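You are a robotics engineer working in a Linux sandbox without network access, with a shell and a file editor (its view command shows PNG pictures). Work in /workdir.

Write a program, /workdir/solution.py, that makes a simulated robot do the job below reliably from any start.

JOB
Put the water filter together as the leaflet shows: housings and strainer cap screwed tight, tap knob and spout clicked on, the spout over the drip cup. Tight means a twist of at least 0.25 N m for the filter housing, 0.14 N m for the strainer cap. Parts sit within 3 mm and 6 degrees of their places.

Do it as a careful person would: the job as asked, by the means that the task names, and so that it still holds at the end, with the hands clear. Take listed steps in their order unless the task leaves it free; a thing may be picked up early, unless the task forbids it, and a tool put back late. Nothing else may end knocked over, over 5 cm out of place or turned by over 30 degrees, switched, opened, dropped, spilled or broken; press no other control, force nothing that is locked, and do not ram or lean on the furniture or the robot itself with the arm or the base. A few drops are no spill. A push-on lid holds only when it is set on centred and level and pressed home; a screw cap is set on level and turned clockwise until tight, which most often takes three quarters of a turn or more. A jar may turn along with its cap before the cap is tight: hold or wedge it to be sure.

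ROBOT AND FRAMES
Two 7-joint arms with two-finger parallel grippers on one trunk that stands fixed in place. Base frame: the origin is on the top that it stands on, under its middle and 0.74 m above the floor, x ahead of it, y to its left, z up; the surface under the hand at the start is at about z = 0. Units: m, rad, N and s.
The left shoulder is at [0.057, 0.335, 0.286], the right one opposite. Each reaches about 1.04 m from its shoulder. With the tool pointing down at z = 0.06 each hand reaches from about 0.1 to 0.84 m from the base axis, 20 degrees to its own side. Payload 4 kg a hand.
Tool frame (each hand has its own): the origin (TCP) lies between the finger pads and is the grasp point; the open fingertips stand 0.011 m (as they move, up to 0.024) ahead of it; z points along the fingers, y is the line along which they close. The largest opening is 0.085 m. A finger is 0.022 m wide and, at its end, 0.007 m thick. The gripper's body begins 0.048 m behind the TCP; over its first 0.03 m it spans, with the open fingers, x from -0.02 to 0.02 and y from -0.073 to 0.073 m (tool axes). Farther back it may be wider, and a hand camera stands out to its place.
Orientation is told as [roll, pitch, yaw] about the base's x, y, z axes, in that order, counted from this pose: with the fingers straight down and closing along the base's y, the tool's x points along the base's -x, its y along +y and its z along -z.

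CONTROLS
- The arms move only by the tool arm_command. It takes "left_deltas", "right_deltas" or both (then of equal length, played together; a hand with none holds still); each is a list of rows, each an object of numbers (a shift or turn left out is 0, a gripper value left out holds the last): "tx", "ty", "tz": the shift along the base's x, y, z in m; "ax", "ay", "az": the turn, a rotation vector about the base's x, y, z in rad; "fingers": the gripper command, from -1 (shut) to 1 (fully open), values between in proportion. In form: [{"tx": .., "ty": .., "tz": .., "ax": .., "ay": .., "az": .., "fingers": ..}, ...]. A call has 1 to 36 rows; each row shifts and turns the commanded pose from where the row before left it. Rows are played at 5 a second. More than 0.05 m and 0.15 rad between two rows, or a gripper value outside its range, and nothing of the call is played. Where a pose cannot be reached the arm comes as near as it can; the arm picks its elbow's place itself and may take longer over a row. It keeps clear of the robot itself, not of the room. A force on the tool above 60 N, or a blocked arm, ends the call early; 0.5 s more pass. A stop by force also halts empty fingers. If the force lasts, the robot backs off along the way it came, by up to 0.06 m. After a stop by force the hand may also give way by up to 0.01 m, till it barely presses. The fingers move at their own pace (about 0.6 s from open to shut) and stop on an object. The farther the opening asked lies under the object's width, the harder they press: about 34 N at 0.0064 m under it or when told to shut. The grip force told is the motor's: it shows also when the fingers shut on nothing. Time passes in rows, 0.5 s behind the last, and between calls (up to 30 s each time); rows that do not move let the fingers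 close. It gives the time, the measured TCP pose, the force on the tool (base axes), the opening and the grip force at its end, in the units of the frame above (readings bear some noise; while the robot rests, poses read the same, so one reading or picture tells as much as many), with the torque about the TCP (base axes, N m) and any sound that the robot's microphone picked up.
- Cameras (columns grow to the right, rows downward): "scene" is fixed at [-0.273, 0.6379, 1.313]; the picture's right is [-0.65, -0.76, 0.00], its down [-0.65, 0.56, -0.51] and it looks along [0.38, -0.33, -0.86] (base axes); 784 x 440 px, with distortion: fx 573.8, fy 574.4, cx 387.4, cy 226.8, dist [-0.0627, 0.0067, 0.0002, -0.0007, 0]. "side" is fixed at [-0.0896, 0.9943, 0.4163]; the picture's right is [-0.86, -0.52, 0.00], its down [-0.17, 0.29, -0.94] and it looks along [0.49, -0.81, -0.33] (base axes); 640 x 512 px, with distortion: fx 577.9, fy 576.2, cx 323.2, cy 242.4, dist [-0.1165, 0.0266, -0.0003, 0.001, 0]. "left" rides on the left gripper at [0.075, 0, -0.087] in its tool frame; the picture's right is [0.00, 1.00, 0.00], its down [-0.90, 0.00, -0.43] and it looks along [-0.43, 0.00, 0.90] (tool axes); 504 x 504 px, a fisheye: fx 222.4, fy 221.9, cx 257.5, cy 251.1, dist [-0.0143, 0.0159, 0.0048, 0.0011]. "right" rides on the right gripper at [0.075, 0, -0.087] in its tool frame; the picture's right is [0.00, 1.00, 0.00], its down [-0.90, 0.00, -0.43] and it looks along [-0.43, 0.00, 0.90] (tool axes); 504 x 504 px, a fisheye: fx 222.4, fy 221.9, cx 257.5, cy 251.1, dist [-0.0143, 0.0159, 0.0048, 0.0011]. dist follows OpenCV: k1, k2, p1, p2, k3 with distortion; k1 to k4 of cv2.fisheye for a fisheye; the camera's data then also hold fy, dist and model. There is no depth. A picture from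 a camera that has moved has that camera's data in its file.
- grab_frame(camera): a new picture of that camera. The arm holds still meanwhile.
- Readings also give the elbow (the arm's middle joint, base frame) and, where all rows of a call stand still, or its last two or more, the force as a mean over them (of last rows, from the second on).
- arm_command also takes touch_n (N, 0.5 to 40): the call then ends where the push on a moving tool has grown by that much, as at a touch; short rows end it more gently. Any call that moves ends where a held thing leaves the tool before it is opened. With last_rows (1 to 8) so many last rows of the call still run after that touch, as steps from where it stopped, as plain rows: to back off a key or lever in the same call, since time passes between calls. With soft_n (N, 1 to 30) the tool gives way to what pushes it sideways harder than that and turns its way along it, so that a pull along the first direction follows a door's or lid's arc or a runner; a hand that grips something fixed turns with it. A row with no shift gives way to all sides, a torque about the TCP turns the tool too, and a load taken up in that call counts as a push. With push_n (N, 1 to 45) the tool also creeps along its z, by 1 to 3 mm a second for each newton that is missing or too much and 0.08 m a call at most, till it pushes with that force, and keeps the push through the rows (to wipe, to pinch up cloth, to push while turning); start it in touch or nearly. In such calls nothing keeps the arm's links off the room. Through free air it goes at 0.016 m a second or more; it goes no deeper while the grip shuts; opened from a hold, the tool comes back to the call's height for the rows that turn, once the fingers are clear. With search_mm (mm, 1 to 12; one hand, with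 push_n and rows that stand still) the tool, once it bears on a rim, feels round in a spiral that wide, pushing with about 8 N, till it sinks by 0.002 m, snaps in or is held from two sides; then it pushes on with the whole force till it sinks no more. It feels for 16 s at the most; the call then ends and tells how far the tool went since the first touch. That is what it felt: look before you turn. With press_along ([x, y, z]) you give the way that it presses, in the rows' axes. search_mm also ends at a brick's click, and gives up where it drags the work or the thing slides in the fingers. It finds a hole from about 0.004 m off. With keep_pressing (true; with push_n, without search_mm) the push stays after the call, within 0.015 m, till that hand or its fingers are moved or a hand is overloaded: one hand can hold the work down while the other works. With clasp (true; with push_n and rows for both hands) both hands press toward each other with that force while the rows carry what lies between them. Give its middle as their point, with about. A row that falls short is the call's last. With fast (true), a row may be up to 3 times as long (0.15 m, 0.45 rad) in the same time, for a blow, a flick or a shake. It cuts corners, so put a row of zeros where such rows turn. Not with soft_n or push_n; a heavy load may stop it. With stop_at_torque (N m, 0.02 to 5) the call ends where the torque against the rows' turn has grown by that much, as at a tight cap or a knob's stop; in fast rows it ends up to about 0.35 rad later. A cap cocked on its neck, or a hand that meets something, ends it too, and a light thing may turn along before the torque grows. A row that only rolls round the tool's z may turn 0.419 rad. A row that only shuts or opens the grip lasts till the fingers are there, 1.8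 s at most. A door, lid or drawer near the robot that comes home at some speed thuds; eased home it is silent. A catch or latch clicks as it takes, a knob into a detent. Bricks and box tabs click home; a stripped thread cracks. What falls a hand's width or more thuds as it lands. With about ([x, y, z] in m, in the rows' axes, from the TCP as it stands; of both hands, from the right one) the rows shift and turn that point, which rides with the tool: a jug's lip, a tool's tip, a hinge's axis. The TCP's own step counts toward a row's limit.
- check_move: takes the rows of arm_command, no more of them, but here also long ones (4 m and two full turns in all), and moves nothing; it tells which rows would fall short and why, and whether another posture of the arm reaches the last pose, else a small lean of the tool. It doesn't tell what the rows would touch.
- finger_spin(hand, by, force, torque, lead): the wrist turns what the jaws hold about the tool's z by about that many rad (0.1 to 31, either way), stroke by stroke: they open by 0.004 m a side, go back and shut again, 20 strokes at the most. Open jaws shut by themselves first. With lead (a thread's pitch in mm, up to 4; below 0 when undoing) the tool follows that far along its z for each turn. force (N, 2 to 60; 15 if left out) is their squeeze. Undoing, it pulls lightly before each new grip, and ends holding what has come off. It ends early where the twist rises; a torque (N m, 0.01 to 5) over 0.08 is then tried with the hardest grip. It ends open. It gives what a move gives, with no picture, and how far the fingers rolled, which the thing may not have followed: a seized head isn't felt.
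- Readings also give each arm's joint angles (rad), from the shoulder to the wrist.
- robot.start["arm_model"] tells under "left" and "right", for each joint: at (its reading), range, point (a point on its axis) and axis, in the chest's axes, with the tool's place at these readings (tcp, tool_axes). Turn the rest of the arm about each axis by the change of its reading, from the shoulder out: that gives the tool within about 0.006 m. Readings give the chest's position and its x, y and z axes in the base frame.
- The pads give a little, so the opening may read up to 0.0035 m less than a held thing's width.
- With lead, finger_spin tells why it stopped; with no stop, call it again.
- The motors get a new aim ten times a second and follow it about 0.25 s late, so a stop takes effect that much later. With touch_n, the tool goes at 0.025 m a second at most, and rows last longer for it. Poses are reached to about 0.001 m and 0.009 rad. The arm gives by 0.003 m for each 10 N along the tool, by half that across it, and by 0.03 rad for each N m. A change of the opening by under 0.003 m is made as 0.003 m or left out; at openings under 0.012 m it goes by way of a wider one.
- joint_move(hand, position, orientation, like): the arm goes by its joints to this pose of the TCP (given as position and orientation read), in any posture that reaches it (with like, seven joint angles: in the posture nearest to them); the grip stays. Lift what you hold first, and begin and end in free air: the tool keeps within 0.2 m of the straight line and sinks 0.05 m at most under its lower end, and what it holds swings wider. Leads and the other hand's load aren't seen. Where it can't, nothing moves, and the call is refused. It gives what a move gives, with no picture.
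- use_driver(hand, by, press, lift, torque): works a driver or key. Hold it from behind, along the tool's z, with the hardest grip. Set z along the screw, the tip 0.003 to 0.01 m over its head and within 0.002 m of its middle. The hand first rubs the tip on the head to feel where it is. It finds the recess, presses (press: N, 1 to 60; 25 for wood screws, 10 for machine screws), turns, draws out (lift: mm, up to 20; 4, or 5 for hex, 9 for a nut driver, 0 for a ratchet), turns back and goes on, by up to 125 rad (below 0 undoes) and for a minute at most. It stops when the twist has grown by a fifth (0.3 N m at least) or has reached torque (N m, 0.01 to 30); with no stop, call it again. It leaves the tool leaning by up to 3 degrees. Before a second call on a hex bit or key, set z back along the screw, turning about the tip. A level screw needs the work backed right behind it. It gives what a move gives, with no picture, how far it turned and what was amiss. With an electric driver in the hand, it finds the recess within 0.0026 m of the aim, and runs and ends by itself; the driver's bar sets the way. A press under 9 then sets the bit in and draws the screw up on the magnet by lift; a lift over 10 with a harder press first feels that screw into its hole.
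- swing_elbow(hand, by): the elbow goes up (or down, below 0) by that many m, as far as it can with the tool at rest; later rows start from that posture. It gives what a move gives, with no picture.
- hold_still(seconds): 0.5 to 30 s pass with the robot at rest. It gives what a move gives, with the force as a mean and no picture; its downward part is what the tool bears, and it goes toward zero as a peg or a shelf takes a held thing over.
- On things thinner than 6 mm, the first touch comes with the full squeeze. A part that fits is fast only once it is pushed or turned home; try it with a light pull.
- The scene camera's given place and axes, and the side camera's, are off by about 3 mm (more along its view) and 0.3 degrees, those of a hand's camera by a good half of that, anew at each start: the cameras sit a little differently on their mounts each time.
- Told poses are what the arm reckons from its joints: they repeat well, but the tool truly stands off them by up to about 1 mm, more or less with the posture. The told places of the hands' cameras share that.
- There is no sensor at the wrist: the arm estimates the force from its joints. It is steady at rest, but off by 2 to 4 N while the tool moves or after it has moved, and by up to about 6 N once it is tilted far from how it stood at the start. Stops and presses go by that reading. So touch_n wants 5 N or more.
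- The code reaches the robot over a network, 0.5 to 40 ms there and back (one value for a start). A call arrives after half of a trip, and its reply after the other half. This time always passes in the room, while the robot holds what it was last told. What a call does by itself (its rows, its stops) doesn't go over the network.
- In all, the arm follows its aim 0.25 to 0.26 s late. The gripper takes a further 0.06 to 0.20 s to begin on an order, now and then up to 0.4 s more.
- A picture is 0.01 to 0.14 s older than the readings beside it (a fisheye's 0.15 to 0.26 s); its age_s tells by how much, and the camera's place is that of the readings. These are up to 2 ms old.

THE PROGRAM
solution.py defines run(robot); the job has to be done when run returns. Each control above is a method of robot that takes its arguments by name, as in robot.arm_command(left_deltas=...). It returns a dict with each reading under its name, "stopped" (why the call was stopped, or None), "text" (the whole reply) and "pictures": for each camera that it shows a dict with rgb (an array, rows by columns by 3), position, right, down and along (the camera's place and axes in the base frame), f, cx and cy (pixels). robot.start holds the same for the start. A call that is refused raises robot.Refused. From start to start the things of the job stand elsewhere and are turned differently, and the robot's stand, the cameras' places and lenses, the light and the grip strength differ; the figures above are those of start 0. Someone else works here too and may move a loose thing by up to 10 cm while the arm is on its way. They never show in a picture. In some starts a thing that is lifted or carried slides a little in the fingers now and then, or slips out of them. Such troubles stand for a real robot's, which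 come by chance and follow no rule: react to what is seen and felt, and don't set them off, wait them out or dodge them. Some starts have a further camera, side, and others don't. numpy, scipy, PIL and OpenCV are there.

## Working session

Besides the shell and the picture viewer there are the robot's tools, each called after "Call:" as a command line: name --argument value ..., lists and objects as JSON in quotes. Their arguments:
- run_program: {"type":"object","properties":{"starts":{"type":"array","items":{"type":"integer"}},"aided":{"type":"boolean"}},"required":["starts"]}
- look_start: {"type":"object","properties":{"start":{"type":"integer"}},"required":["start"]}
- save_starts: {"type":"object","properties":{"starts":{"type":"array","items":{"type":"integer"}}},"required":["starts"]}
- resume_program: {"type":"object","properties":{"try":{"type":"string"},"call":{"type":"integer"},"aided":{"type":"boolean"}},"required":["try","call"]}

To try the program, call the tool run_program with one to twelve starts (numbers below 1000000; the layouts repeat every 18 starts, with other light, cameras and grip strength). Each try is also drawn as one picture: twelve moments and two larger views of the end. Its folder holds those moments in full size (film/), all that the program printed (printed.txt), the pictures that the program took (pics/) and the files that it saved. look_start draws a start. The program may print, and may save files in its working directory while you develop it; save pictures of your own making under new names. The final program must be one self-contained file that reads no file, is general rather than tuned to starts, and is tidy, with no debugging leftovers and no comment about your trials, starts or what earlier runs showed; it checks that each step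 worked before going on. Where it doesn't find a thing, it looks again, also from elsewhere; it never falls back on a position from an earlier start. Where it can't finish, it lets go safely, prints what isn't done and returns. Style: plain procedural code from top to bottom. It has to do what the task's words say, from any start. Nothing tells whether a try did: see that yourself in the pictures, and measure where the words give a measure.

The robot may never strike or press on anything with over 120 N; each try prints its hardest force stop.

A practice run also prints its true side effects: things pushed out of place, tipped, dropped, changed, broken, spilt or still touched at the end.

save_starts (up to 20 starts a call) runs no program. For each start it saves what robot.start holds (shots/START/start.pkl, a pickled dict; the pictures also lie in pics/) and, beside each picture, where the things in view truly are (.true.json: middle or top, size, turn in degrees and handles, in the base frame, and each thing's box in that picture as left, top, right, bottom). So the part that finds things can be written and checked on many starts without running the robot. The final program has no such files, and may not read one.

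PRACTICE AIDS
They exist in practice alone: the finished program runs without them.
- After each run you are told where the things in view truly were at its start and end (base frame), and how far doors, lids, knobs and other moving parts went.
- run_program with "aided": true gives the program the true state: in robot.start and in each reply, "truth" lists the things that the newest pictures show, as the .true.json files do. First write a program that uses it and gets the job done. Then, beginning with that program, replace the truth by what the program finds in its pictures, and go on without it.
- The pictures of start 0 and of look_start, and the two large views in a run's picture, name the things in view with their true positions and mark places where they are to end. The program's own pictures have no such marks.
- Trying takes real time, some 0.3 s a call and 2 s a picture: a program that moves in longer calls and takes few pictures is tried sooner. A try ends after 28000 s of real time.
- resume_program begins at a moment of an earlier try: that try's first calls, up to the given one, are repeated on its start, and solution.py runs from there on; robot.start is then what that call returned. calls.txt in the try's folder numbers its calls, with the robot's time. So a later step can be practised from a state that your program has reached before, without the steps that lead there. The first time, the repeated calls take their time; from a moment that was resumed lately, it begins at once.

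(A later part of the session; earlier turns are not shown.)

```bash
cd /workdir; wc -l src/*.py dev/*.py; nproc; free -g
```

```text
   199 src/a_core.py
   143 src/b_things.py
   227 src/c_vision.py
   118 src/d_find.py
   162 src/e_move.py
   132 src/g_plan.py
   167 src/h_look.py
   297 src/j_job.py
    73 dev/ba.py
    64 dev/ba2.py
    23 dev/crop.py
    17 dev/drops.py
    15 dev/e1.py
    20 dev/e10.py
    78 dev/e11.py
    82 dev/e12.py
    21 dev/e13.py
    40 dev/e2.py
    66 dev/e3.py
    12 dev/e4.py
    25 dev/e5.py
    21 dev/e6.py
    25 dev/e7.py
    24 dev/e8.py
    19 dev/e9.py
    28 dev/kin.py
    13 dev/lay.py
    27 dev/leaf.py
    32 dev/lib0.py
    90 dev/lib1.py
    26 dev/m1.py
    54 dev/m2.py
    39 dev/off.py
     7 dev/ov.py
    33 dev/rep.py
    12 dev/s1.py
    16 dev/sheet.py
     9 dev/sv.py
    14 dev/t1.py
     8 dev/t10.py
    15 dev/t11.py
     8 dev/t12.py
    14 dev/t13.py
    11 dev/t14.py
    19 dev/t15.py
     9 dev/t1b.py
    20 dev/t2.py
    23 dev/t3.py
     7 dev/t4.py
    23 dev/t5.py
    23 dev/t6.py
     9 dev/t7.py
    16 dev/t8.py
    30 dev/t9.py
    21 dev/trk.py
    42 dev/ut.py
     6 dev/v.py
    85 dev/x_drop.py
   149 dev/z_debug.py
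  3008 total
2
               total        used        free      shared  buff/cache   available
Mem:               3           0           3           0           0           3
Swap:              0           0           0
```

```bash
cd /workdir; cat src/a_core.py src/b_things.py
```

```text
"""Puts the water filter together, step by step as on its leaflet.

Both hand cameras survey the table. Every thing is found by fitting its outline to the pictures,
and is looked at again just before it is gripped, while it is held and after it is let go.
"""
import itertools

import cv2
import numpy as np
from scipy.spatial.transform import Rotation

X, Y, Z = np.eye(3)
HANDS = ('left', 'right')
DOWN = np.diag([-1., 1., -1.])
OPEN = .0853

# What is known of the robot and the room; run() fills it.
W = {}


# ---------------------------------------------------------------- geometry

def unit(v):
    return v / (np.linalg.norm(v, axis=-1, keepdims=True) + 1e-12)


def spin(axis, angle):
    """Rotation matrices about one axis, for any array of angles."""
    cross = np.cross(np.eye(3), axis)
    angle = np.asarray(angle, float)[..., None, None]
    return np.eye(3) + np.sin(angle) * cross + (1 - np.cos(angle)) * (cross @ cross)


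def turn(vector):
    return Rotation.from_rotvec(vector).as_matrix()


def turn_between(a, b):
    return Rotation.from_matrix(b @ a.T).as_rotvec()


def circle(n):
    return np.arange(n) * 2 * np.pi / n


def pose(p=(0, 0, 0), R=np.eye(3)):
    """4 x 4 poses from positions and rotations, which may be stacked."""
    p = np.asarray(p, float)
    T = np.zeros(np.broadcast_shapes(p.shape[:-1], R.shape[:-2]) + (4, 4))
    T[..., :3, :3], T[..., :3, 3], T[..., 3, 3] = R, p, 1
    return T


def carry(T, points):
    """Points given in the frame T, in the frame that T is given in."""
    return np.asarray(points, float) @ np.swapaxes(T[..., :3, :3], -1, -2) + T[..., None, :3, 3]


def shifted(T, shift):
    moved = T.copy()
    moved[..., :3, 3] += shift
    return moved


def raised(T, height):
    return shifted(T, np.multiply.outer(height, Z))


def backed(T, distance):
    """Tool poses drawn back along the fingers."""
    return shifted(T, -T[..., :3, 2] * np.asarray(distance)[..., None])


def apart(a, b):
    return np.linalg.norm(a[..., :3, 3] - b[..., :3, 3], axis=-1)


def box(centre, half, R=np.eye(3)):
    return pose(centre, R), np.array(half, float)


def rod(a, b, radius):
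    a, b = np.array(a, float), np.array(b, float)
    axis = unit(b - a)
    side = unit(np.cross(axis, (.3, .5, .7)))
    frame = pose((a + b) / 2, np.c_[side, np.cross(axis, side), axis])
    return frame, np.array([radius, np.linalg.norm(b - a) / 2])


def post(x, y, low, high, radius):
    return rod((x, y, low), (x, y, high), radius)


def gap(points, solids, far=.12):
    """Distance from each point to the nearest box or rod, negative inside; capped at far."""
    flat = points.reshape(-1, 3).astype(np.float32)
    nearest = np.full(len(flat), far, np.float32)
    for T, half in solids:
        extent = np.abs(T[:3, :3]) @ half[[0, -2, -1]] + far
        near = np.flatnonzero(np.abs(flat[:, 1] - T[1, 3]) < extent[1])
        near = near[(np.abs(flat[near, 0] - T[0, 3]) < extent[0]) & (flat[near, 2] - T[2, 3] < extent[2])]
        local = np.abs(T[:3, :3].T @ (flat[near] - T[:3, 3]).T)
        if len(half) == 2:
            local = np.stack([np.hypot(local[0], local[1]), local[2]])
        out = local - half[:, None]
        distance = np.sqrt((np.maximum(out, 0) ** 2).sum(0)) + np.minimum(out.max(0), 0)
        nearest[near] = np.minimum(nearest[near], distance)
    return nearest.reshape(points.shape[:-1])


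# ---------------------------------------------------------------- the robot's build

UPPER_ARM, FOREARM, WRIST, CAMERA = .4208, .3143, .3095, (.075, 0, -.087)
TRUNK = [post(0, 0, 0, .09, .05), box((-.022, 0, .101), (.099, .032, .013)),
         rod((0, 0, .11), (-.19, 0, .84), .019), post(.06, .33, 0, .34, .05), post(.06, -.33, 0, .34, .05)]


def load_arms(start):
    chest = np.array(start['chest position'])
    W['arm'] = {}
    for hand, side in zip(HANDS, (1, -1)):
        model = start['arm_model'][hand]
        axes = Rotation.from_matrix(np.array(model['tool_axes']).T).as_matrix()
        W['arm'][hand] = dict(at=np.array(model['at']), range=np.array(model['range']),
                              point=chest + model['point'], axis=unit(np.array(model['axis'])),
                              tool=pose(chest + model['tcp'], axes), side=side,
                              shoulder=chest + (.06, .33 * side, 0),
                              sign=np.array([-side, 1, side, 1, side, 1, side]))


def forward(hand, q):
    """The tool's pose and the elbow's place for stacked joint angles."""
    arm = W['arm'][hand]
    T = np.eye(4)
    for i, (point, axis) in enumerate(zip(arm['point'], arm['axis'])):
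        R = spin(axis, q[..., i] - arm['at'][i])
        T = T @ pose(point - R @ point, R)
        if i == 3:
            elbow = carry(T, [point])[..., 0, :]
    return T @ arm['tool'], elbow


def inverse(hand, T):
    """Joint angles with the elbow up, and how far they keep from their limits (below 0: out of reach)."""
    arm = W['arm'][hand]
    R, aim = T[..., :3, :3], T[..., :3, 3]
    for _ in range(3):
        d = aim - WRIST * R[..., 2] - arm['shoulder']
        bend = np.arccos(np.clip(((d * d).sum(-1) - UPPER_ARM ** 2 - FOREARM ** 2) / (2 * UPPER_ARM * FOREARM), -1, 1))
        pan = np.arctan2(d[..., 1], d[..., 0])
        lean = (np.arctan2(np.hypot(d[..., 0], d[..., 1]), d[..., 2])
                - np.arctan2(FOREARM * np.sin(bend), UPPER_ARM + FOREARM * np.cos(bend)))
        rest = np.swapaxes(spin(Z, pan) @ spin(Y, lean + bend), -1, -2) @ R @ np.diag([-1., -1., 1.])
        flip = np.where(rest[..., 0, 2] < 0, -1, 1)
        q = arm['sign'] * np.stack([pan, lean, 0 * pan, bend,
                                    np.arctan2(flip * rest[..., 1, 2], flip * rest[..., 0, 2]),
                                    flip * np.arccos(np.clip(rest[..., 2, 2], -1, 1)),
                                    np.arctan2(flip * rest[..., 2, 1], -flip * rest[..., 2, 0])], -1)
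        miss = T[..., :3, 3] - forward(hand, q)[0][..., :3, 3]
        aim = aim + miss
    slack = np.minimum(q - arm['range'][:, 0], arm['range'][:, 1] - q).min(-1)
    return q, np.minimum(slack, bend - .35) - (np.linalg.norm(miss, axis=-1) > .003)


def tip(width):
    """How far the fingertips stand ahead of the TCP at this opening."""
    return .024 - .057 * (.995 - np.sqrt(1 - (width / .114 - .1) ** 2))


def finger_balls(width):
    """Balls (x, y, z, radius in the tool frame) that cover the two finger pads."""
    y, z = width / 2, tip(width)
    balls = [(x, y + out, z, 0) for x in (-.011, .011) for out in (0, .007)]
    balls += [(x, y + .0035, z - .0035, .0035) for x in (-.0075, 0, .0075)]
    balls += [(x, y + r, z - back, r) for x in (-.0065, .0065) for back, r in ((.011, .005), (.02, .0055), (.029, .0065))]
    return np.array(balls + [(a, -b, c, r) for a, b, c, r in balls])


def hand_balls(width):
    """Balls that cover the finger links, the gripper's body, the camera and the wrist."""
    y, z, wide = width / 2, tip(width), width / OPEN
    knuckle, crank = np.array([y + .017, z - .051]), np.array([.053 + .006 * wide, -.064 - .024 * wide])
    balls = [(x, *place, .0145) for x in (-.004, .004) for place in (knuckle, (knuckle + crank) / 2, crank)]
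    balls += [(0, y + .008, z - .041, .011), (0, .022, -.068, .021), (0, .03, -.092, .024),
              (-.05, .009, -.094, .015), (-.05, .009, -.11, .015), (.055, .026, -.152, .022), (.079, .006, -.1, .023)]
    balls += [(a, -b, c, r) for a, b, c, r in balls]
    balls += [(0, 0, -.068, .021), (.05, 0, -.125, .022), (0, 0, -.122, .042)]
    return np.array(balls + [(0, 0, back, .048) for back in (-.16, -.195, -.23, -.27, -.31)])


def robot_balls(hand, q, balls):
    """Centres and radii of the given tool-frame balls and of balls along the arm, for stacked joint angles."""
    T, elbow = forward(hand, q)
    wrist = T[..., :3, 3] - WRIST * T[..., :3, 2]
    links = [end[..., None, :] + np.linspace(first, 1, 6)[:, None] * (elbow - end)[..., None, :]
             for end, first in ((W['arm'][hand]['shoulder'], .36), (wrist, .16))]
    return np.concatenate([carry(T, balls[:, :3]), *links], -2), np.r_[balls[:, 3], [.058] * 12]


# ---------------------------------------------------------------- the things

# Weights on the logarithms of red, green and blue: the sum drops by about 1 on leaving that colour.
WHITE, PALE, BLACK, GREY = (0, 0, 2.5), (0, 0, 5), (0, -1.4, 0), (0, -2.5, 0)
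RED, TEAL, BLUE, BRASS, GREEN = (1.6, -1.6, 0), (-1.3, .6, .7), (-.6, -1.6, 2.2), (5, 1, -6), (-4, 8, -4)
PAPER, CHROME = (4, 0, 0), (4, -8, 4)


def outline(points, tangent, colour, face=(0, 0, 0), wall=(0, 0, 0), radius=0):
    """Rows of point, tangent, face normal, wall normal, colour and radius.

    A row is an edge in a picture if just one of face and wall is turned to the camera;
    a row with a radius is the side of a tube and always is.
    """
    return np.hstack([np.broadcast_to(np.array(a, float), (len(points), 3)) for a in (points, tangent, face, wall, colour)]
                     + [np.full((len(points), 1), radius)])


def rim(x, y, z, radius, colour, up=1, solid=True, n=28):
    """A circle with the colour inside it, or outside it if the radius is negative."""
    out = spin(Z, circle(n)) @ X
    return outline((x, y, z) + abs(radius) * out, np.sign(radius) * up * np.cross(Z, out), colour, up * Z, out * solid)


def tube(points, radius, colour):
    tangent = unit(np.gradient(points, axis=0))
    return np.vstack([outline(points, way * tangent, colour, radius=radius) for way in (1, -1)])


def drum(low, high, radius, colour):
    axis = np.linspace((0, 0, low + .003), (0, 0, high - .003), max(2, int((high - low) / .006)))
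    rounded = radius - .0003
    return np.vstack([rim(0, 0, high, rounded, colour), rim(0, 0, low, rounded, colour, -1), tube(axis, radius, colour)])


def hoop(z, radius, colour):
    """A band 3 mm wide around a drum, of which only the near half shows."""
    out = spin(Z, circle(16)) @ X
    return np.vstack([outline((z + up * .0015) * Z + radius * out, up * np.cross(Z, out), colour, wall=out) for up in (1, -1)])


def panel(x, y, z, half_x, half_y, colour, step, solid=False):
    rows = []
    for out, along in ((X, Y), (Y, -X), (-X, -Y), (-Y, X)):
        depth, length = np.abs([out, along]) @ (half_x, half_y, 0)
        offsets = np.linspace(-1, 1, max(2, int(2 * length / step)))[:, None] * (length - min(step, length) / 2)
        rows.append(outline((x, y, z) + out * depth + offsets * along, along, colour, Z, out * solid))
    return np.vstack(rows)


def reframe(rows, T):
    return np.hstack([carry(T, rows[:, :3]), (rows[:, 3:12].reshape(-1, 3) @ T[:3, :3].T).reshape(-1, 9), rows[:, 12:]])


def round_part(radius, length, rows, sure, **more):
    """sure: from this match on a picture surely shows it. holds: stretches of its axis to grip, with the width there."""
    half = length / 2
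    return dict(dict(radius=radius, half=half, outline=np.vstack(rows), sure=sure, solids=[post(0, 0, -half, half, radius)],
                     holds=[(max(-half, half - .023), half, 2 * radius)], opening=2 * radius + .011), **more)


def cartridge(colour, hole, sure):
    holes = [rim(0, 0, end * .047, .007, hole, end, False, 12) for end in (1, -1)]
    return round_part(.017, .095, [drum(-.047, .047, .0167, colour), *holes], sure, either_way=True)


# Places on the base, in its own frame: x runs along it, and z counts from the table.
DECK = .036
SOCKETS = [(x, .034) for x in (-.12, -.04, .04)]
NECK, TAP, CUP_RING, SPOUT_SOCKET = (-.12, -.05), (.04, -.05), (.13, -.038), (.13, .042)

# The spout's own frame stands at the foot of its stem, and its outlet lies toward -x.
GOOSENECK = np.array([(0, 0, z) for z in np.arange(.06, .1, .006)]
                     + [(-.03 + .03 * np.cos(a), 0, .101 + .03 * np.sin(a)) for a in np.linspace(0, np.pi / 2, 8)]
                     + [(x, 0, .131) for x in np.arange(-.036, -.062, -.006)]
                     + [(-.065 - .015 * np.sin(a), 0, .116 + .015 * np.cos(a)) for a in np.linspace(0, np.pi / 2, 5)]
                     + [(-.08, 0, z) for z in (.11, .104, .098)])
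SPOUT_ON_TRAY = pose((.101, -.06, .004), spin(Y, -.035))
BOARD = pose((.0765, 0, .1325), spin(Y, -np.pi / 3))

# A part's own frame stands at its middle, with z up as it is fitted.
KINDS = {
    'ring': round_part(.0275, .005, [tube(spin(Z, circle(32)) @ X * .025, .003, RED)], .5, either_way=True, opening=.015),
    'sediment cartridge': cartridge(WHITE, BLACK, .55),
    'carbon cartridge': cartridge(BLACK, GREY, .6),
    'mineral cartridge': cartridge(TEAL, BLACK, .45),
    'housing': round_part(.027, .106, [drum(.031, .053, .0272, WHITE), drum(-.053, -.035, .0272, WHITE),
                                       rim(0, 0, -.053, -.0225, WHITE, -1, False)], .45),
    'strainer': round_part(.0085, .032, [*[hoop(z, .0085, BRASS) for z in (-.013, 0, .013)],
                                         tube(np.outer((-.013, -.011, -.001, .001, .011, .013), Z), .0085, BRASS)],
                           .35, either_way=True, holds=[(-.016, .016, .017)], opening=.025,
                           blurred=drum(-.016, .008, .0085, BRASS)),
    'cap': round_part(.018, .03, [drum(-.0145, .0147, .0179, BLACK)], .6),
    'knob': round_part(.016, .022, [drum(-.0105, .011, .0157, BLUE)], .5),
    'cup': round_part(.024, .024, [rim(0, 0, .012, radius, WHITE, solid=False) for radius in (.024, -.0205)], .52),
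    'spout': dict(outline=np.vstack([tube(GOOSENECK, .0044, CHROME), drum(.02, .054, .0105, CHROME)[28:],
                                     rim(0, 0, .0535, .0108, CHROME, solid=False, n=48)]),
                  sure=.4, shiny=True, holds=[(.08, .107, .01), (.02, .052, .022)], opening=.034,
                  solids=[post(0, 0, 0, .056, .0115), post(0, 0, .056, .12, .006), post(-.08, 0, .09, .13, .006),
                          rod((0, 0, .11), (-.02, 0, .131), .007), rod((-.015, 0, .131), (-.08, 0, .131), .006)]),
    'base': dict(outline=np.vstack([panel(0, 0, DECK - .0037, .1667, .0771, PALE, .016, True),
                                    panel(-.04, -.0052, DECK, .0257, .0037, BLACK, .005),
                                    panel(.04, -.0052, DECK, .0257, .0037, TEAL, .005),
                                    *[rim(*place, .0536, .0182, GREY, solid=False, n=20) for place in SOCKETS],
                                    *[rim(*place, .0497, .0046, WHITE, n=12) for place in SOCKETS],
                                    rim(*NECK, .0575, .0092, GREY, solid=False, n=16),
                                    rim(*CUP_RING, .0388, .028, GREY),
                                    rim(*SPOUT_SOCKET, .052, .0064, BLACK, solid=False, n=16)]),
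                 solids=[box((0, 0, DECK / 2), (.1675, .0775, DECK / 2)), *[post(*s, DECK, .054, .022) for s in SOCKETS],
                         post(*NECK, DECK, .058, .014), post(*TAP, DECK, .048, .004), post(*CUP_RING, DECK, .041, .0285),
                         post(*SPOUT_SOCKET, DECK, .053, .011)]),
    'tray': dict(outline=panel(0, 0, .012, .14, .11, GREEN, .016),
                 solids=[box((0, 0, .002), (.14, .11, .002))]
                 + [box((s * .138, 0, .006), (.002, .11, .006)) for s in (1, -1)]
                 + [box((0, s * .108, .006), (.14, .002, .006)) for s in (1, -1)]),
    'rails': dict(solids=[box((0, side * .009, .0085), (.031, .002, .0045)) for side in (1, -1)]),
    'leaflet': dict(outline=reframe(np.vstack([panel(0, 0, 0, .153, .21, PAPER, .025),
                                               panel(-.1075, -.1005, 0, .0345, .0755, GREY, .008)]), BOARD),
                    solids=[(BOARD @ pose((0, 0, -.06)), np.array([.155, .212, .062]))]),
}


# The leaflet's steps: the part, what it is called, and its pose on the base when it is set on.
STEPS = ([('ring', f'sealing ring {n}', pose((*place, .0385))) for n, place in enumerate(SOCKETS, 1)]
         + [(f'{name} cartridge', f'{name} cartridge', pose((*place, .0835)))
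            for name, place in zip(('sediment', 'carbon', 'mineral'), SOCKETS)]
         + [('housing', f'housing {n}', pose((*place, .103))) for n, place in enumerate(SOCKETS, 1)]
         + [('strainer', 'mesh strainer', pose((*NECK, .052))), ('cap', 'strainer cap', pose((*NECK, .064))),
            ('knob', 'tap knob', pose((*TAP, .051))), ('cup', 'drip cup', pose((*CUP_RING, .048))),
            ('spout', 'spout', pose((*SPOUT_SOCKET, .0375), spin(Z, np.pi / 2)))])

# Pitch of each thread and the twist that shows that it is tight; both have the same number of turns.
THREADS, TURNS = {'housing': (.003, .45), 'cap': (.002, .33)}, 3
CLICKS = ('knob', 'spout')
# How far above its seat a part is let go, where the fingers cannot follow it down.
LET_GO = {'ring': .024, 'strainer': .004}


def solids_of(things, kinds=KINDS):
    return [(thing['pose'] @ T, half) for thing in things if thing['kind'] in kinds
            for T, half in KINDS[thing['kind']]['solids']]
```

```bash
cd /workdir; cat src/c_vision.py src/d_find.py
```

```text
# ---------------------------------------------------------------- pictures

def eye(view):
    """The camera's pose, corrected for how it sits on its mount."""
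    return view['told'] @ W['mount'][view['hand']]


def project(view, points):
    T = eye(view)
    x, y, z = np.moveaxis((points - T[:3, 3]) @ T[:3, :3], -1, 0)
    off = np.hypot(x, y) + 1e-9
    angle = np.minimum(np.arctan2(off, z), 1.5)
    scale = angle * np.polyval(view['lens'], angle ** 2) / off
    return np.stack([x * scale, y * scale], -1) * view['focus'] + view['middle']


def make_view(picture, hand, readings):
    """A picture with its camera's data, and with a fourth layer that is 0 where it shows the robot."""
    axes = Rotation.from_matrix(np.c_[picture['right'], picture['down'], picture['along']]).as_matrix()
    view = dict(hand=hand, told=pose(picture['position'], axes), lens=np.r_[picture['dist'][::-1], 1],
                focus=np.array([picture['f'], picture['fy']]), middle=np.array([picture['cx'], picture['cy']]) - .5)
    clear = np.zeros(picture['rgb'].shape[:2], np.uint8)
    cv2.circle(clear, view['middle'].astype(int), int(.475 * len(clear)), 1, -1)
    around = unit(np.array([d for d in itertools.product((-1, 0, 1), repeat=3) if any(d)]))
    for arm in HANDS:
        width = max(readings[arm + '_gripper_width'], 0)
        balls = np.vstack([finger_balls(width), hand_balls(width)])
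        balls = balls[balls[:, 2] > (-.09 if arm == hand else -1)]
        for centre, radius in zip(*robot_balls(arm, np.array(readings[arm + '_joint angles']), balls)):
            blot(clear, view, centre + (radius + .001) * around)
    for T, half in TRUNK:
        for z in np.linspace(-1, 1, 12):
            section = around * np.r_[half[[0, -2]], 0] + (0, 0, z * half[-1])
            blot(clear, view, carry(T, np.vstack([section, section + (0, 0, half[-1] / 6 * (z < 1))])))
    view['image'] = np.dstack([picture['rgb'], 255 * cv2.erode(clear, np.ones((3, 3)))])
    return view


def blot(mask, view, points):
    """Clears the part of the mask that a small convex body covers."""
    T = eye(view)
    if (unit(points - T[:3, 3]) @ T[:3, 2]).max() > .3:
        cv2.fillConvexPoly(mask, cv2.convexHull(project(view, points).round().astype(np.int32)), 0)


def pixels(view, where):
    """The colours at these places in a picture, kept above 0, and how far they are clear of the robot."""
    values = cv2.remap(view['image'], where[..., 0], where[..., 1], cv2.INTER_LINEAR).astype(np.float32)
    return values[..., :3] + 10, values[..., 3] / 255


def sample(view, points):
    return pixels(view, project(view, points).astype(np.float32))


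def silhouette(kind, T, camera):
    """The edges of a thing as seen from there: their places, outward directions and colours."""
    far = np.linalg.norm(camera - T[:3, 3]) > .32
    rows = reframe(KINDS[kind]['blurred' if far and 'blurred' in KINDS[kind] else 'outline'], T)
    back = unit(camera - rows[:, :3])
    facing = (rows[:, 6:9] * back).sum(1)
    shown = (rows[:, 15] > 0) | ((facing > 0) != ((rows[:, 9:12] * back).sum(1) > 0))
    out = np.cross(rows[:, 3:6], back) * np.where((facing > 0) | (rows[:, 15] > 0), 1, -1)[:, None]
    shown &= np.linalg.norm(out, axis=1) > .3
    out = unit(out[shown])
    return rows[shown, :3] + out * rows[shown, 15:], out, rows[shown, 12:15]


def fall(kind, change, colour):
    """How much a change in the picture looks like leaving this colour; on chrome any change counts a little."""
    amount = (change * colour).sum(-1)
    return np.maximum(amount, 2 * np.abs(change[..., 2])) if 'shiny' in KINDS[kind] else amount


def edges(thing, view, reach, others):
    """Looks across the thing's outline, reach pixels each way, for the edge in the picture.

    Gives for each point in plain sight its place, its outward direction, the size of a pixel there,
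    how many pixels farther out the edge lies and how clear that edge is.
    """
    camera = eye(view)[:3, 3]
    points, out, colour = silhouette(thing['kind'], thing['pose'], camera)
    distance = np.linalg.norm(camera - points, axis=1)
    line_of_sight = points[:, None] + np.geomspace(.006, .3, 22)[:, None] * ((camera - points) / distance[:, None])[:, None]
    keep = (gap(line_of_sight, others, .002) > .001).all(1) & (distance < .7)
    if not keep.any():
        return np.zeros((0, 3)), np.zeros((0, 3)), *np.zeros((3, 0))
    points, out, colour, pixel = points[keep], out[keep], colour[keep], distance[keep] / view['focus'][0]
    steps = np.arange(-reach - 2, reach + 2.1, .5)
    across, clear = sample(view, points[:, None] + steps[:, None] * (out * pixel[:, None])[:, None])
    drop = fall(thing['kind'], np.log(across[:, :-6] / across[:, 6:]), colour[:, None])
    change = across[:, 1:-5] - across[:, 5:-1] + across[:, 2:-4] - across[:, 4:-2]
    steps = steps[3:-3]
    level = (across[:, 1:-7] + across[:, 7:-1]) / 2
    before, top, after = [fall(thing['kind'], part / level, colour[:, None]) for part in (change[:, :-2], change[:, 1:-1], change[:, 2:])]
    merit = (top >= np.maximum(before, after)) * np.minimum(top, 1.6) * (1 - .4 * (steps[1:-1] / reach) ** 2)
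    i, at = np.arange(len(points)), merit.argmax(1)
    offset = steps[at + 1] + .25 * np.clip((after - before) / np.maximum(2 * top - before - after, 1e-6), -1, 1)[i, at]
    clarity = np.clip(drop[i, at + 1], 0, 1) * (merit[i, at] > 0) * clear[i, at + 1] * clear[i, at + 7]
    keep = clear[:, len(steps) // 2 - 1:len(steps) // 2 + 8].min(1) > .99
    return points[keep], out[keep], pixel[keep], offset[keep], clarity[keep]


def normal_equations(thing, view, reach, others, centre):
    """Least-squares terms for a shift of the thing and a turn about the centre.

    Wild points count little, and so does an offset that all edges share, since blur can cause that.
    """
    points, out, pixel, offset, clarity = edges(thing, view, reach, others)
    J = np.hstack([out, np.cross(points - centre, out)]) / pixel[:, None]
    weight = clarity ** 2 / (1 + (offset / (.35 * reach)) ** 2)
    weighted = J.T * weight - np.outer(weight @ J, weight) / (weight.sum() + 10)
    return weighted @ J, weighted @ offset


def fit(thing, views, spread, others=(), reaches=(5, 4, 3, 2, 2), frame=None):
    """Moves the thing onto its outline in the pictures, and gives how well it then matches (0 to 1).

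    spread tells how far it may be off: shifts along and turns about the axes of frame.
    """
    frame = pose(thing['pose'][:3, 3]) if frame is None else frame
    centre, axes = frame[:3, 3], np.kron(np.eye(2), frame[:3, :3])
    stiffness = axes @ np.diag(1 / np.square(spread)) @ axes.T
    moved = np.zeros(6)
    for reach in reaches:
        terms = [normal_equations(thing, view, reach, others, centre) for view in views]
        step = np.linalg.solve(stiffness + sum(t[0] for t in terms), sum(t[1] for t in terms) - stiffness @ moved)
        thing['pose'] = pose(centre + step[:3], turn(step[3:])) @ shifted(thing['pose'], -centre)
        centre, moved = centre + step[:3], moved + step
    return match(thing, views, others)


def match(thing, views, others=()):
    """The share of the thing's outline that the pictures bear out; what is hardly seen gets little."""
    found = seen = 0
    for view in views:
        _, _, pixel, offset, clarity = edges(thing, view, 2, others)
        weight = np.minimum(1, .0015 / pixel) ** 2
        found += (weight * clarity * np.exp(-(offset / 1.8) ** 2)).sum()
        seen += weight.sum()
    return found / (seen + 6)


def in_sight(thing, view, others):
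    """The share of the thing's outline that this picture could show."""
    return len(edges(thing, view, 2, others)[0]) / (len(silhouette(thing['kind'], thing['pose'], eye(view)[:3, 3])[0]) + 1)


def calibrate(thing, spread, views, others):
    """Finds how the hand cameras sit on their mounts, from views of one thing from many sides."""
    stiffness = np.diag(1 / np.square(np.r_[spread, np.tile((.001, .001, .002, .002, .002, .002), 2)]))
    moved = np.zeros(18)
    for hand, at in zip(HANDS, (6, 12)):
        moved[at:at + 6] = np.r_[W['mount'][hand][:3, 3], turn_between(np.eye(3), W['mount'][hand][:3, :3])]
    for reach in (4, 3, 2, 2, 2):
        A, b = stiffness.copy(), -stiffness @ moved
        centre = thing['pose'][:3, 3]
        for view in views:
            H, g = normal_equations(thing, view, reach, others, centre)
            R, lever = eye(view)[:3, :3], centre - eye(view)[:3, 3]
            J, at = np.eye(6, 18), 6 + 6 * HANDS.index(view['hand'])
            J[:, at:at + 6] = -np.block([[R, np.cross(R.T, lever).T], [np.zeros((3, 3)), R]])
            A, b = A + J.T @ H @ J, b + J.T @ g
        step = np.linalg.solve(A, b)
        moved += step
        thing['pose'] = pose(centre + step[:3], turn(step[3:6]) @ thing['pose'][:3, :3])
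        for hand, at in zip(HANDS, (6, 12)):
            W['mount'][hand] = pose(moved[at:at + 3], turn(moved[at + 3:at + 6]))


# ---------------------------------------------------------------- finding things

ON_TABLE = (.02, .02, .0002, .0005, .0005, .3)


def top_view(scan, height, cell):
    """The scanned area as seen from straight above, sharp for what lies at this height."""
    key = round(height / .006), cell
    if key not in scan['maps']:
        low, high = scan['area']
        cells = np.ceil((high - low) / cell / 6).astype(int)
        x, y = np.meshgrid(*[low[i] + (np.arange(cells[i]) * 6 + 2.5) * cell for i in (0, 1)], indexing='ij')
        points = np.stack([x, y, np.full_like(x, key[0] * .006)], -1)
        size = tuple(6 * cells[::-1])
        total, weights = 0, 1e-9
        for view in scan['views']:
            camera = eye(view)[:3, 3]
            sight = points[:, :, None] + np.linspace(.04, .7, 8)[:, None] * (camera - points)[:, :, None]
            weight = (gap(sight, scan['screens'], .002) > 0).all(-1) * unit(camera - points)[..., 2] ** 5
            where = cv2.resize(project(view, points).astype(np.float32), size)
            flat, clear = pixels(view, where)
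            weight = cv2.resize(weight.astype(np.float32), size) * clear * cv2.blur(clear, (9, 9)) ** 4
            if weight.max() > 0:
                usual = np.median(flat[::4, ::4][weight[::4, ::4] >= .2 * weight[::4, ::4].max()], 0)
                total, weights = total + np.log(flat / usual) * weight[..., None], weights + weight[..., None]
        scan['maps'][key] = cv2.GaussianBlur(total / weights, (0, 0), .6)
    return scan['maps'][key]


def candidates(kind, stances, scan, cell, count, taken=()):
    """The most likely poses of a thing in the scanned area; stances are its poses at x = y = 0."""
    shape = np.array(top_view(scan, 0, cell).shape[:2])
    best, which, levels = np.full(shape, -9, np.float32), np.zeros(shape, int), {}
    border = int(.36 / cell)
    for n, stance in enumerate(stances):
        points, out, colours = silhouette(kind, stance, np.array([.001, .002, 50]))
        chosen = np.linspace(0, len(points) - 1, min(len(points), 60)).astype(int)
        total = np.zeros(shape, np.float32)
        for point, way, colour in zip(points[chosen], out[chosen], colours[chosen]):
            key = round(point[2] / .006), tuple(colour)
            if key not in levels:
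                levels[key] = np.pad(top_view(scan, point[2], cell) @ colour.astype(np.float32), border, 'edge')
            (a, b), (c, d) = [border + np.round(point[:2] / cell + by * way[:2]).astype(int) for by in (-.8, 1.6)]
            drop = levels[key][a:a + shape[0], b:b + shape[1]] - levels[key][c:c + shape[0], d:d + shape[1]]
            total += np.clip(drop, -.3, .8, out=drop)
        total /= len(chosen) + 1
        which[total > best] = n
        best = np.maximum(best, total)
    places = np.dstack([*(scan['area'][0][:, None, None] + cell * np.indices(shape)), np.zeros(shape)])
    best[gap(places + stances[0][:3, 3], taken, .006) < .005] = -9
    found = []
    for _ in range(count):
        i, j = np.unravel_index(best.argmax(), shape)
        if best[i, j] > .08:
            found.append(shifted(stances[which[i, j]], places[i, j]))
        cv2.circle(best, (int(j), int(i)), 8, -9, -1)
    return found
def make_scan(views, low, high):
    return dict(views=views, area=np.array([low, high], float), maps={}, screens=solids_of(W['things'], ['leaflet']))


def things_of(kind):
    return [thing for thing in W['things'] if thing['kind'] == kind]


def covers(thing, p, margin=0.):
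    """Whether a point lies over the base or a tray."""
    half = KINDS[thing['kind']]['solids'][0][1]
    return (np.abs((p - thing['pose'][:3, 3]) @ thing['pose'][:3, :2]) < half[:2] + margin).all()


def floor_under(p):
    return max([0] + [height for kind, height in (('tray', .004), ('base', DECK)) for t in things_of(kind) if covers(t, p)])


def find_large(kind, scan, yaws, count=1):
    found = []
    for T in candidates(kind, pose(R=spin(Z, yaws)), scan, .005, count + 3):
        thing = dict(kind=kind, pose=T)
        thing['match'] = fit(thing, scan['views'], ON_TABLE, scan['screens'], (8, 6, 5, 4, 3, 2))
        found.append(thing)
    kept = []
    for thing in sorted(found, key=lambda t: -t['match']):
        if thing['match'] > .25 and all(np.linalg.norm(thing['pose'][:3, 3] - t['pose'][:3, 3]) > .2 for t in kept):
            kept.append(thing)
    return kept[:count]


def find_table(scan):
    """The table's two corners: on each side, the first long straight edge on the way out from the robot."""
    flat = top_view(scan, 0, .005)
    grid = [scan['area'][0, axis] + .005 * np.arange(flat.shape[axis]) for axis in (0, 1)]
    inner = np.array([(-.03, -.5), (.62, .38)])
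    corners = np.zeros((2, 2))
    for axis, other, share in ((0, 1, 65), (1, 0, 35)):
        band = np.moveaxis(flat, axis, 0)[:, (grid[other] > inner[0, other]) & (grid[other] < inner[1, other])]
        step, where = np.percentile(np.abs(band[2:] - band[:-2]).sum(-1), share, axis=1), grid[axis][1:-1]
        for side, beyond in enumerate((inner[0, axis] - where, where - inner[1, axis])):
            strength = step * (beyond > 0)
            corners[side, axis] = where[np.argmin(np.where(strength > .4 * strength.max(), beyond, 9))]
    return corners


def stances_of(kind):
    """The ways a part can rest on a level surface at height 0, in groups that are searched together."""
    spec, yaws = KINDS[kind], spin(Z, circle(64))
    if kind == 'ring':
        return [pose((0, 0, .0105))[None], pose((0, 0, .0025))[None]]
    if kind == 'spout':
        return [pose(R=yaws @ spin(Y, -.035)), pose((0, 0, .011), np.vstack([yaws @ spin(X, way * 1.62) for way in (1, -1)]))]
    return [pose((0, 0, spec['half']))[None], pose((0, 0, spec['radius']), yaws[:32:2] @ spin(Y, np.pi / 2))]


def rest_spread(thing):
    return ON_TABLE if abs(thing['pose'][2, 2]) > .9 else (.02, .02, .001, .015, .015, .3)


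def views_near(views, p):
    """The nearest few pictures in which the robot does not hide this place."""
    def remoteness(view):
        return np.linalg.norm(eye(view)[:3, 3] - p) + 1 - sample(view, p[None, None])[1][0, 0]
    return sorted(views, key=remoteness)[:5]


def settle(thing, views, others, reaches=(4, 3, 2, 2)):
    """Fits a resting part to the pictures, trying also the ways of resting that look much like this one."""
    T, floor = thing['pose'], floor_under(thing['pose'][:3, 3])
    options = [T]
    if thing['kind'] == 'housing':
        options.append(T @ pose(R=spin(X, np.pi)))
    if thing['kind'] == 'strainer':
        options += [shifted(stance, (*T[:2, 3], floor)) for group in stances_of('strainer') for stance in group[::2]]
    options = [dict(thing, pose=option) for option in options]
    for option in options:
        option['match'] = fit(option, views, rest_spread(option), others, reaches)
    thing.update(max(options, key=lambda option: option['match']))


def core(thing):
    """Points well inside the thing."""
    return np.vstack([carry(T, np.outer(np.linspace(-.8, .8, 5) * half[-1], Z)) for T, half in solids_of([thing])])


def screens(without=None):
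    """What can hide a thing from a camera."""
    return solids_of([thing for thing in W['things'] if thing is not without and thing['kind'] not in ('tray', 'rails')])


def has_room(thing):
    """Whether a part would be on the table there, and clear of all that is known."""
    inside = np.abs(core(thing)[:, :2] - W['table'].mean(0)) < np.ptp(W['table'], axis=0) / 2 - .025
    return (inside.all() and gap(core(thing), screens() + TRUNK).min() > .002
            and all(apart(thing['pose'], known['pose']) > .015 for known in things_of(thing['kind'])))


def find_parts(kind, scan, count, share):
    """Adds up to so many parts of one kind to the known things, if their match is this share of a sure one."""
    found = []
    for floor in (.002, DECK):
        solids = screens() + TRUNK
        guesses = [tray['pose'] @ pose(R=spin(Z, yaw)) @ SPOUT_ON_TRAY
                   for tray in things_of('tray') for yaw in (0, np.pi) if kind == 'spout']
        for stances in stances_of(kind) if len(found) < count else ():
            for T in candidates(kind, raised(stances, floor), scan, .0025, 3 * count + 7, solids):
                lift = floor_under(T[:3, 3]) - floor
                guesses += [raised(T, lift)] if abs(lift) < .01 else []
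        fitted = [dict(kind=kind, pose=T) for T in guesses]
        for thing in fitted:
            settle(thing, views_near(scan['views'], thing['pose'][:3, 3]), solids)
            thing['match'] -= .15 * sum(gone['kind'] == kind and apart(gone['pose'], thing['pose']) < .02 for gone in W['gone'])
        for thing in sorted(fitted, key=lambda t: -t['match']):
            if len(found) < count and thing['match'] > share * KINDS[kind]['sure'] and has_room(thing):
                found.append(thing)
                W['things'].append(thing)
    return found
```

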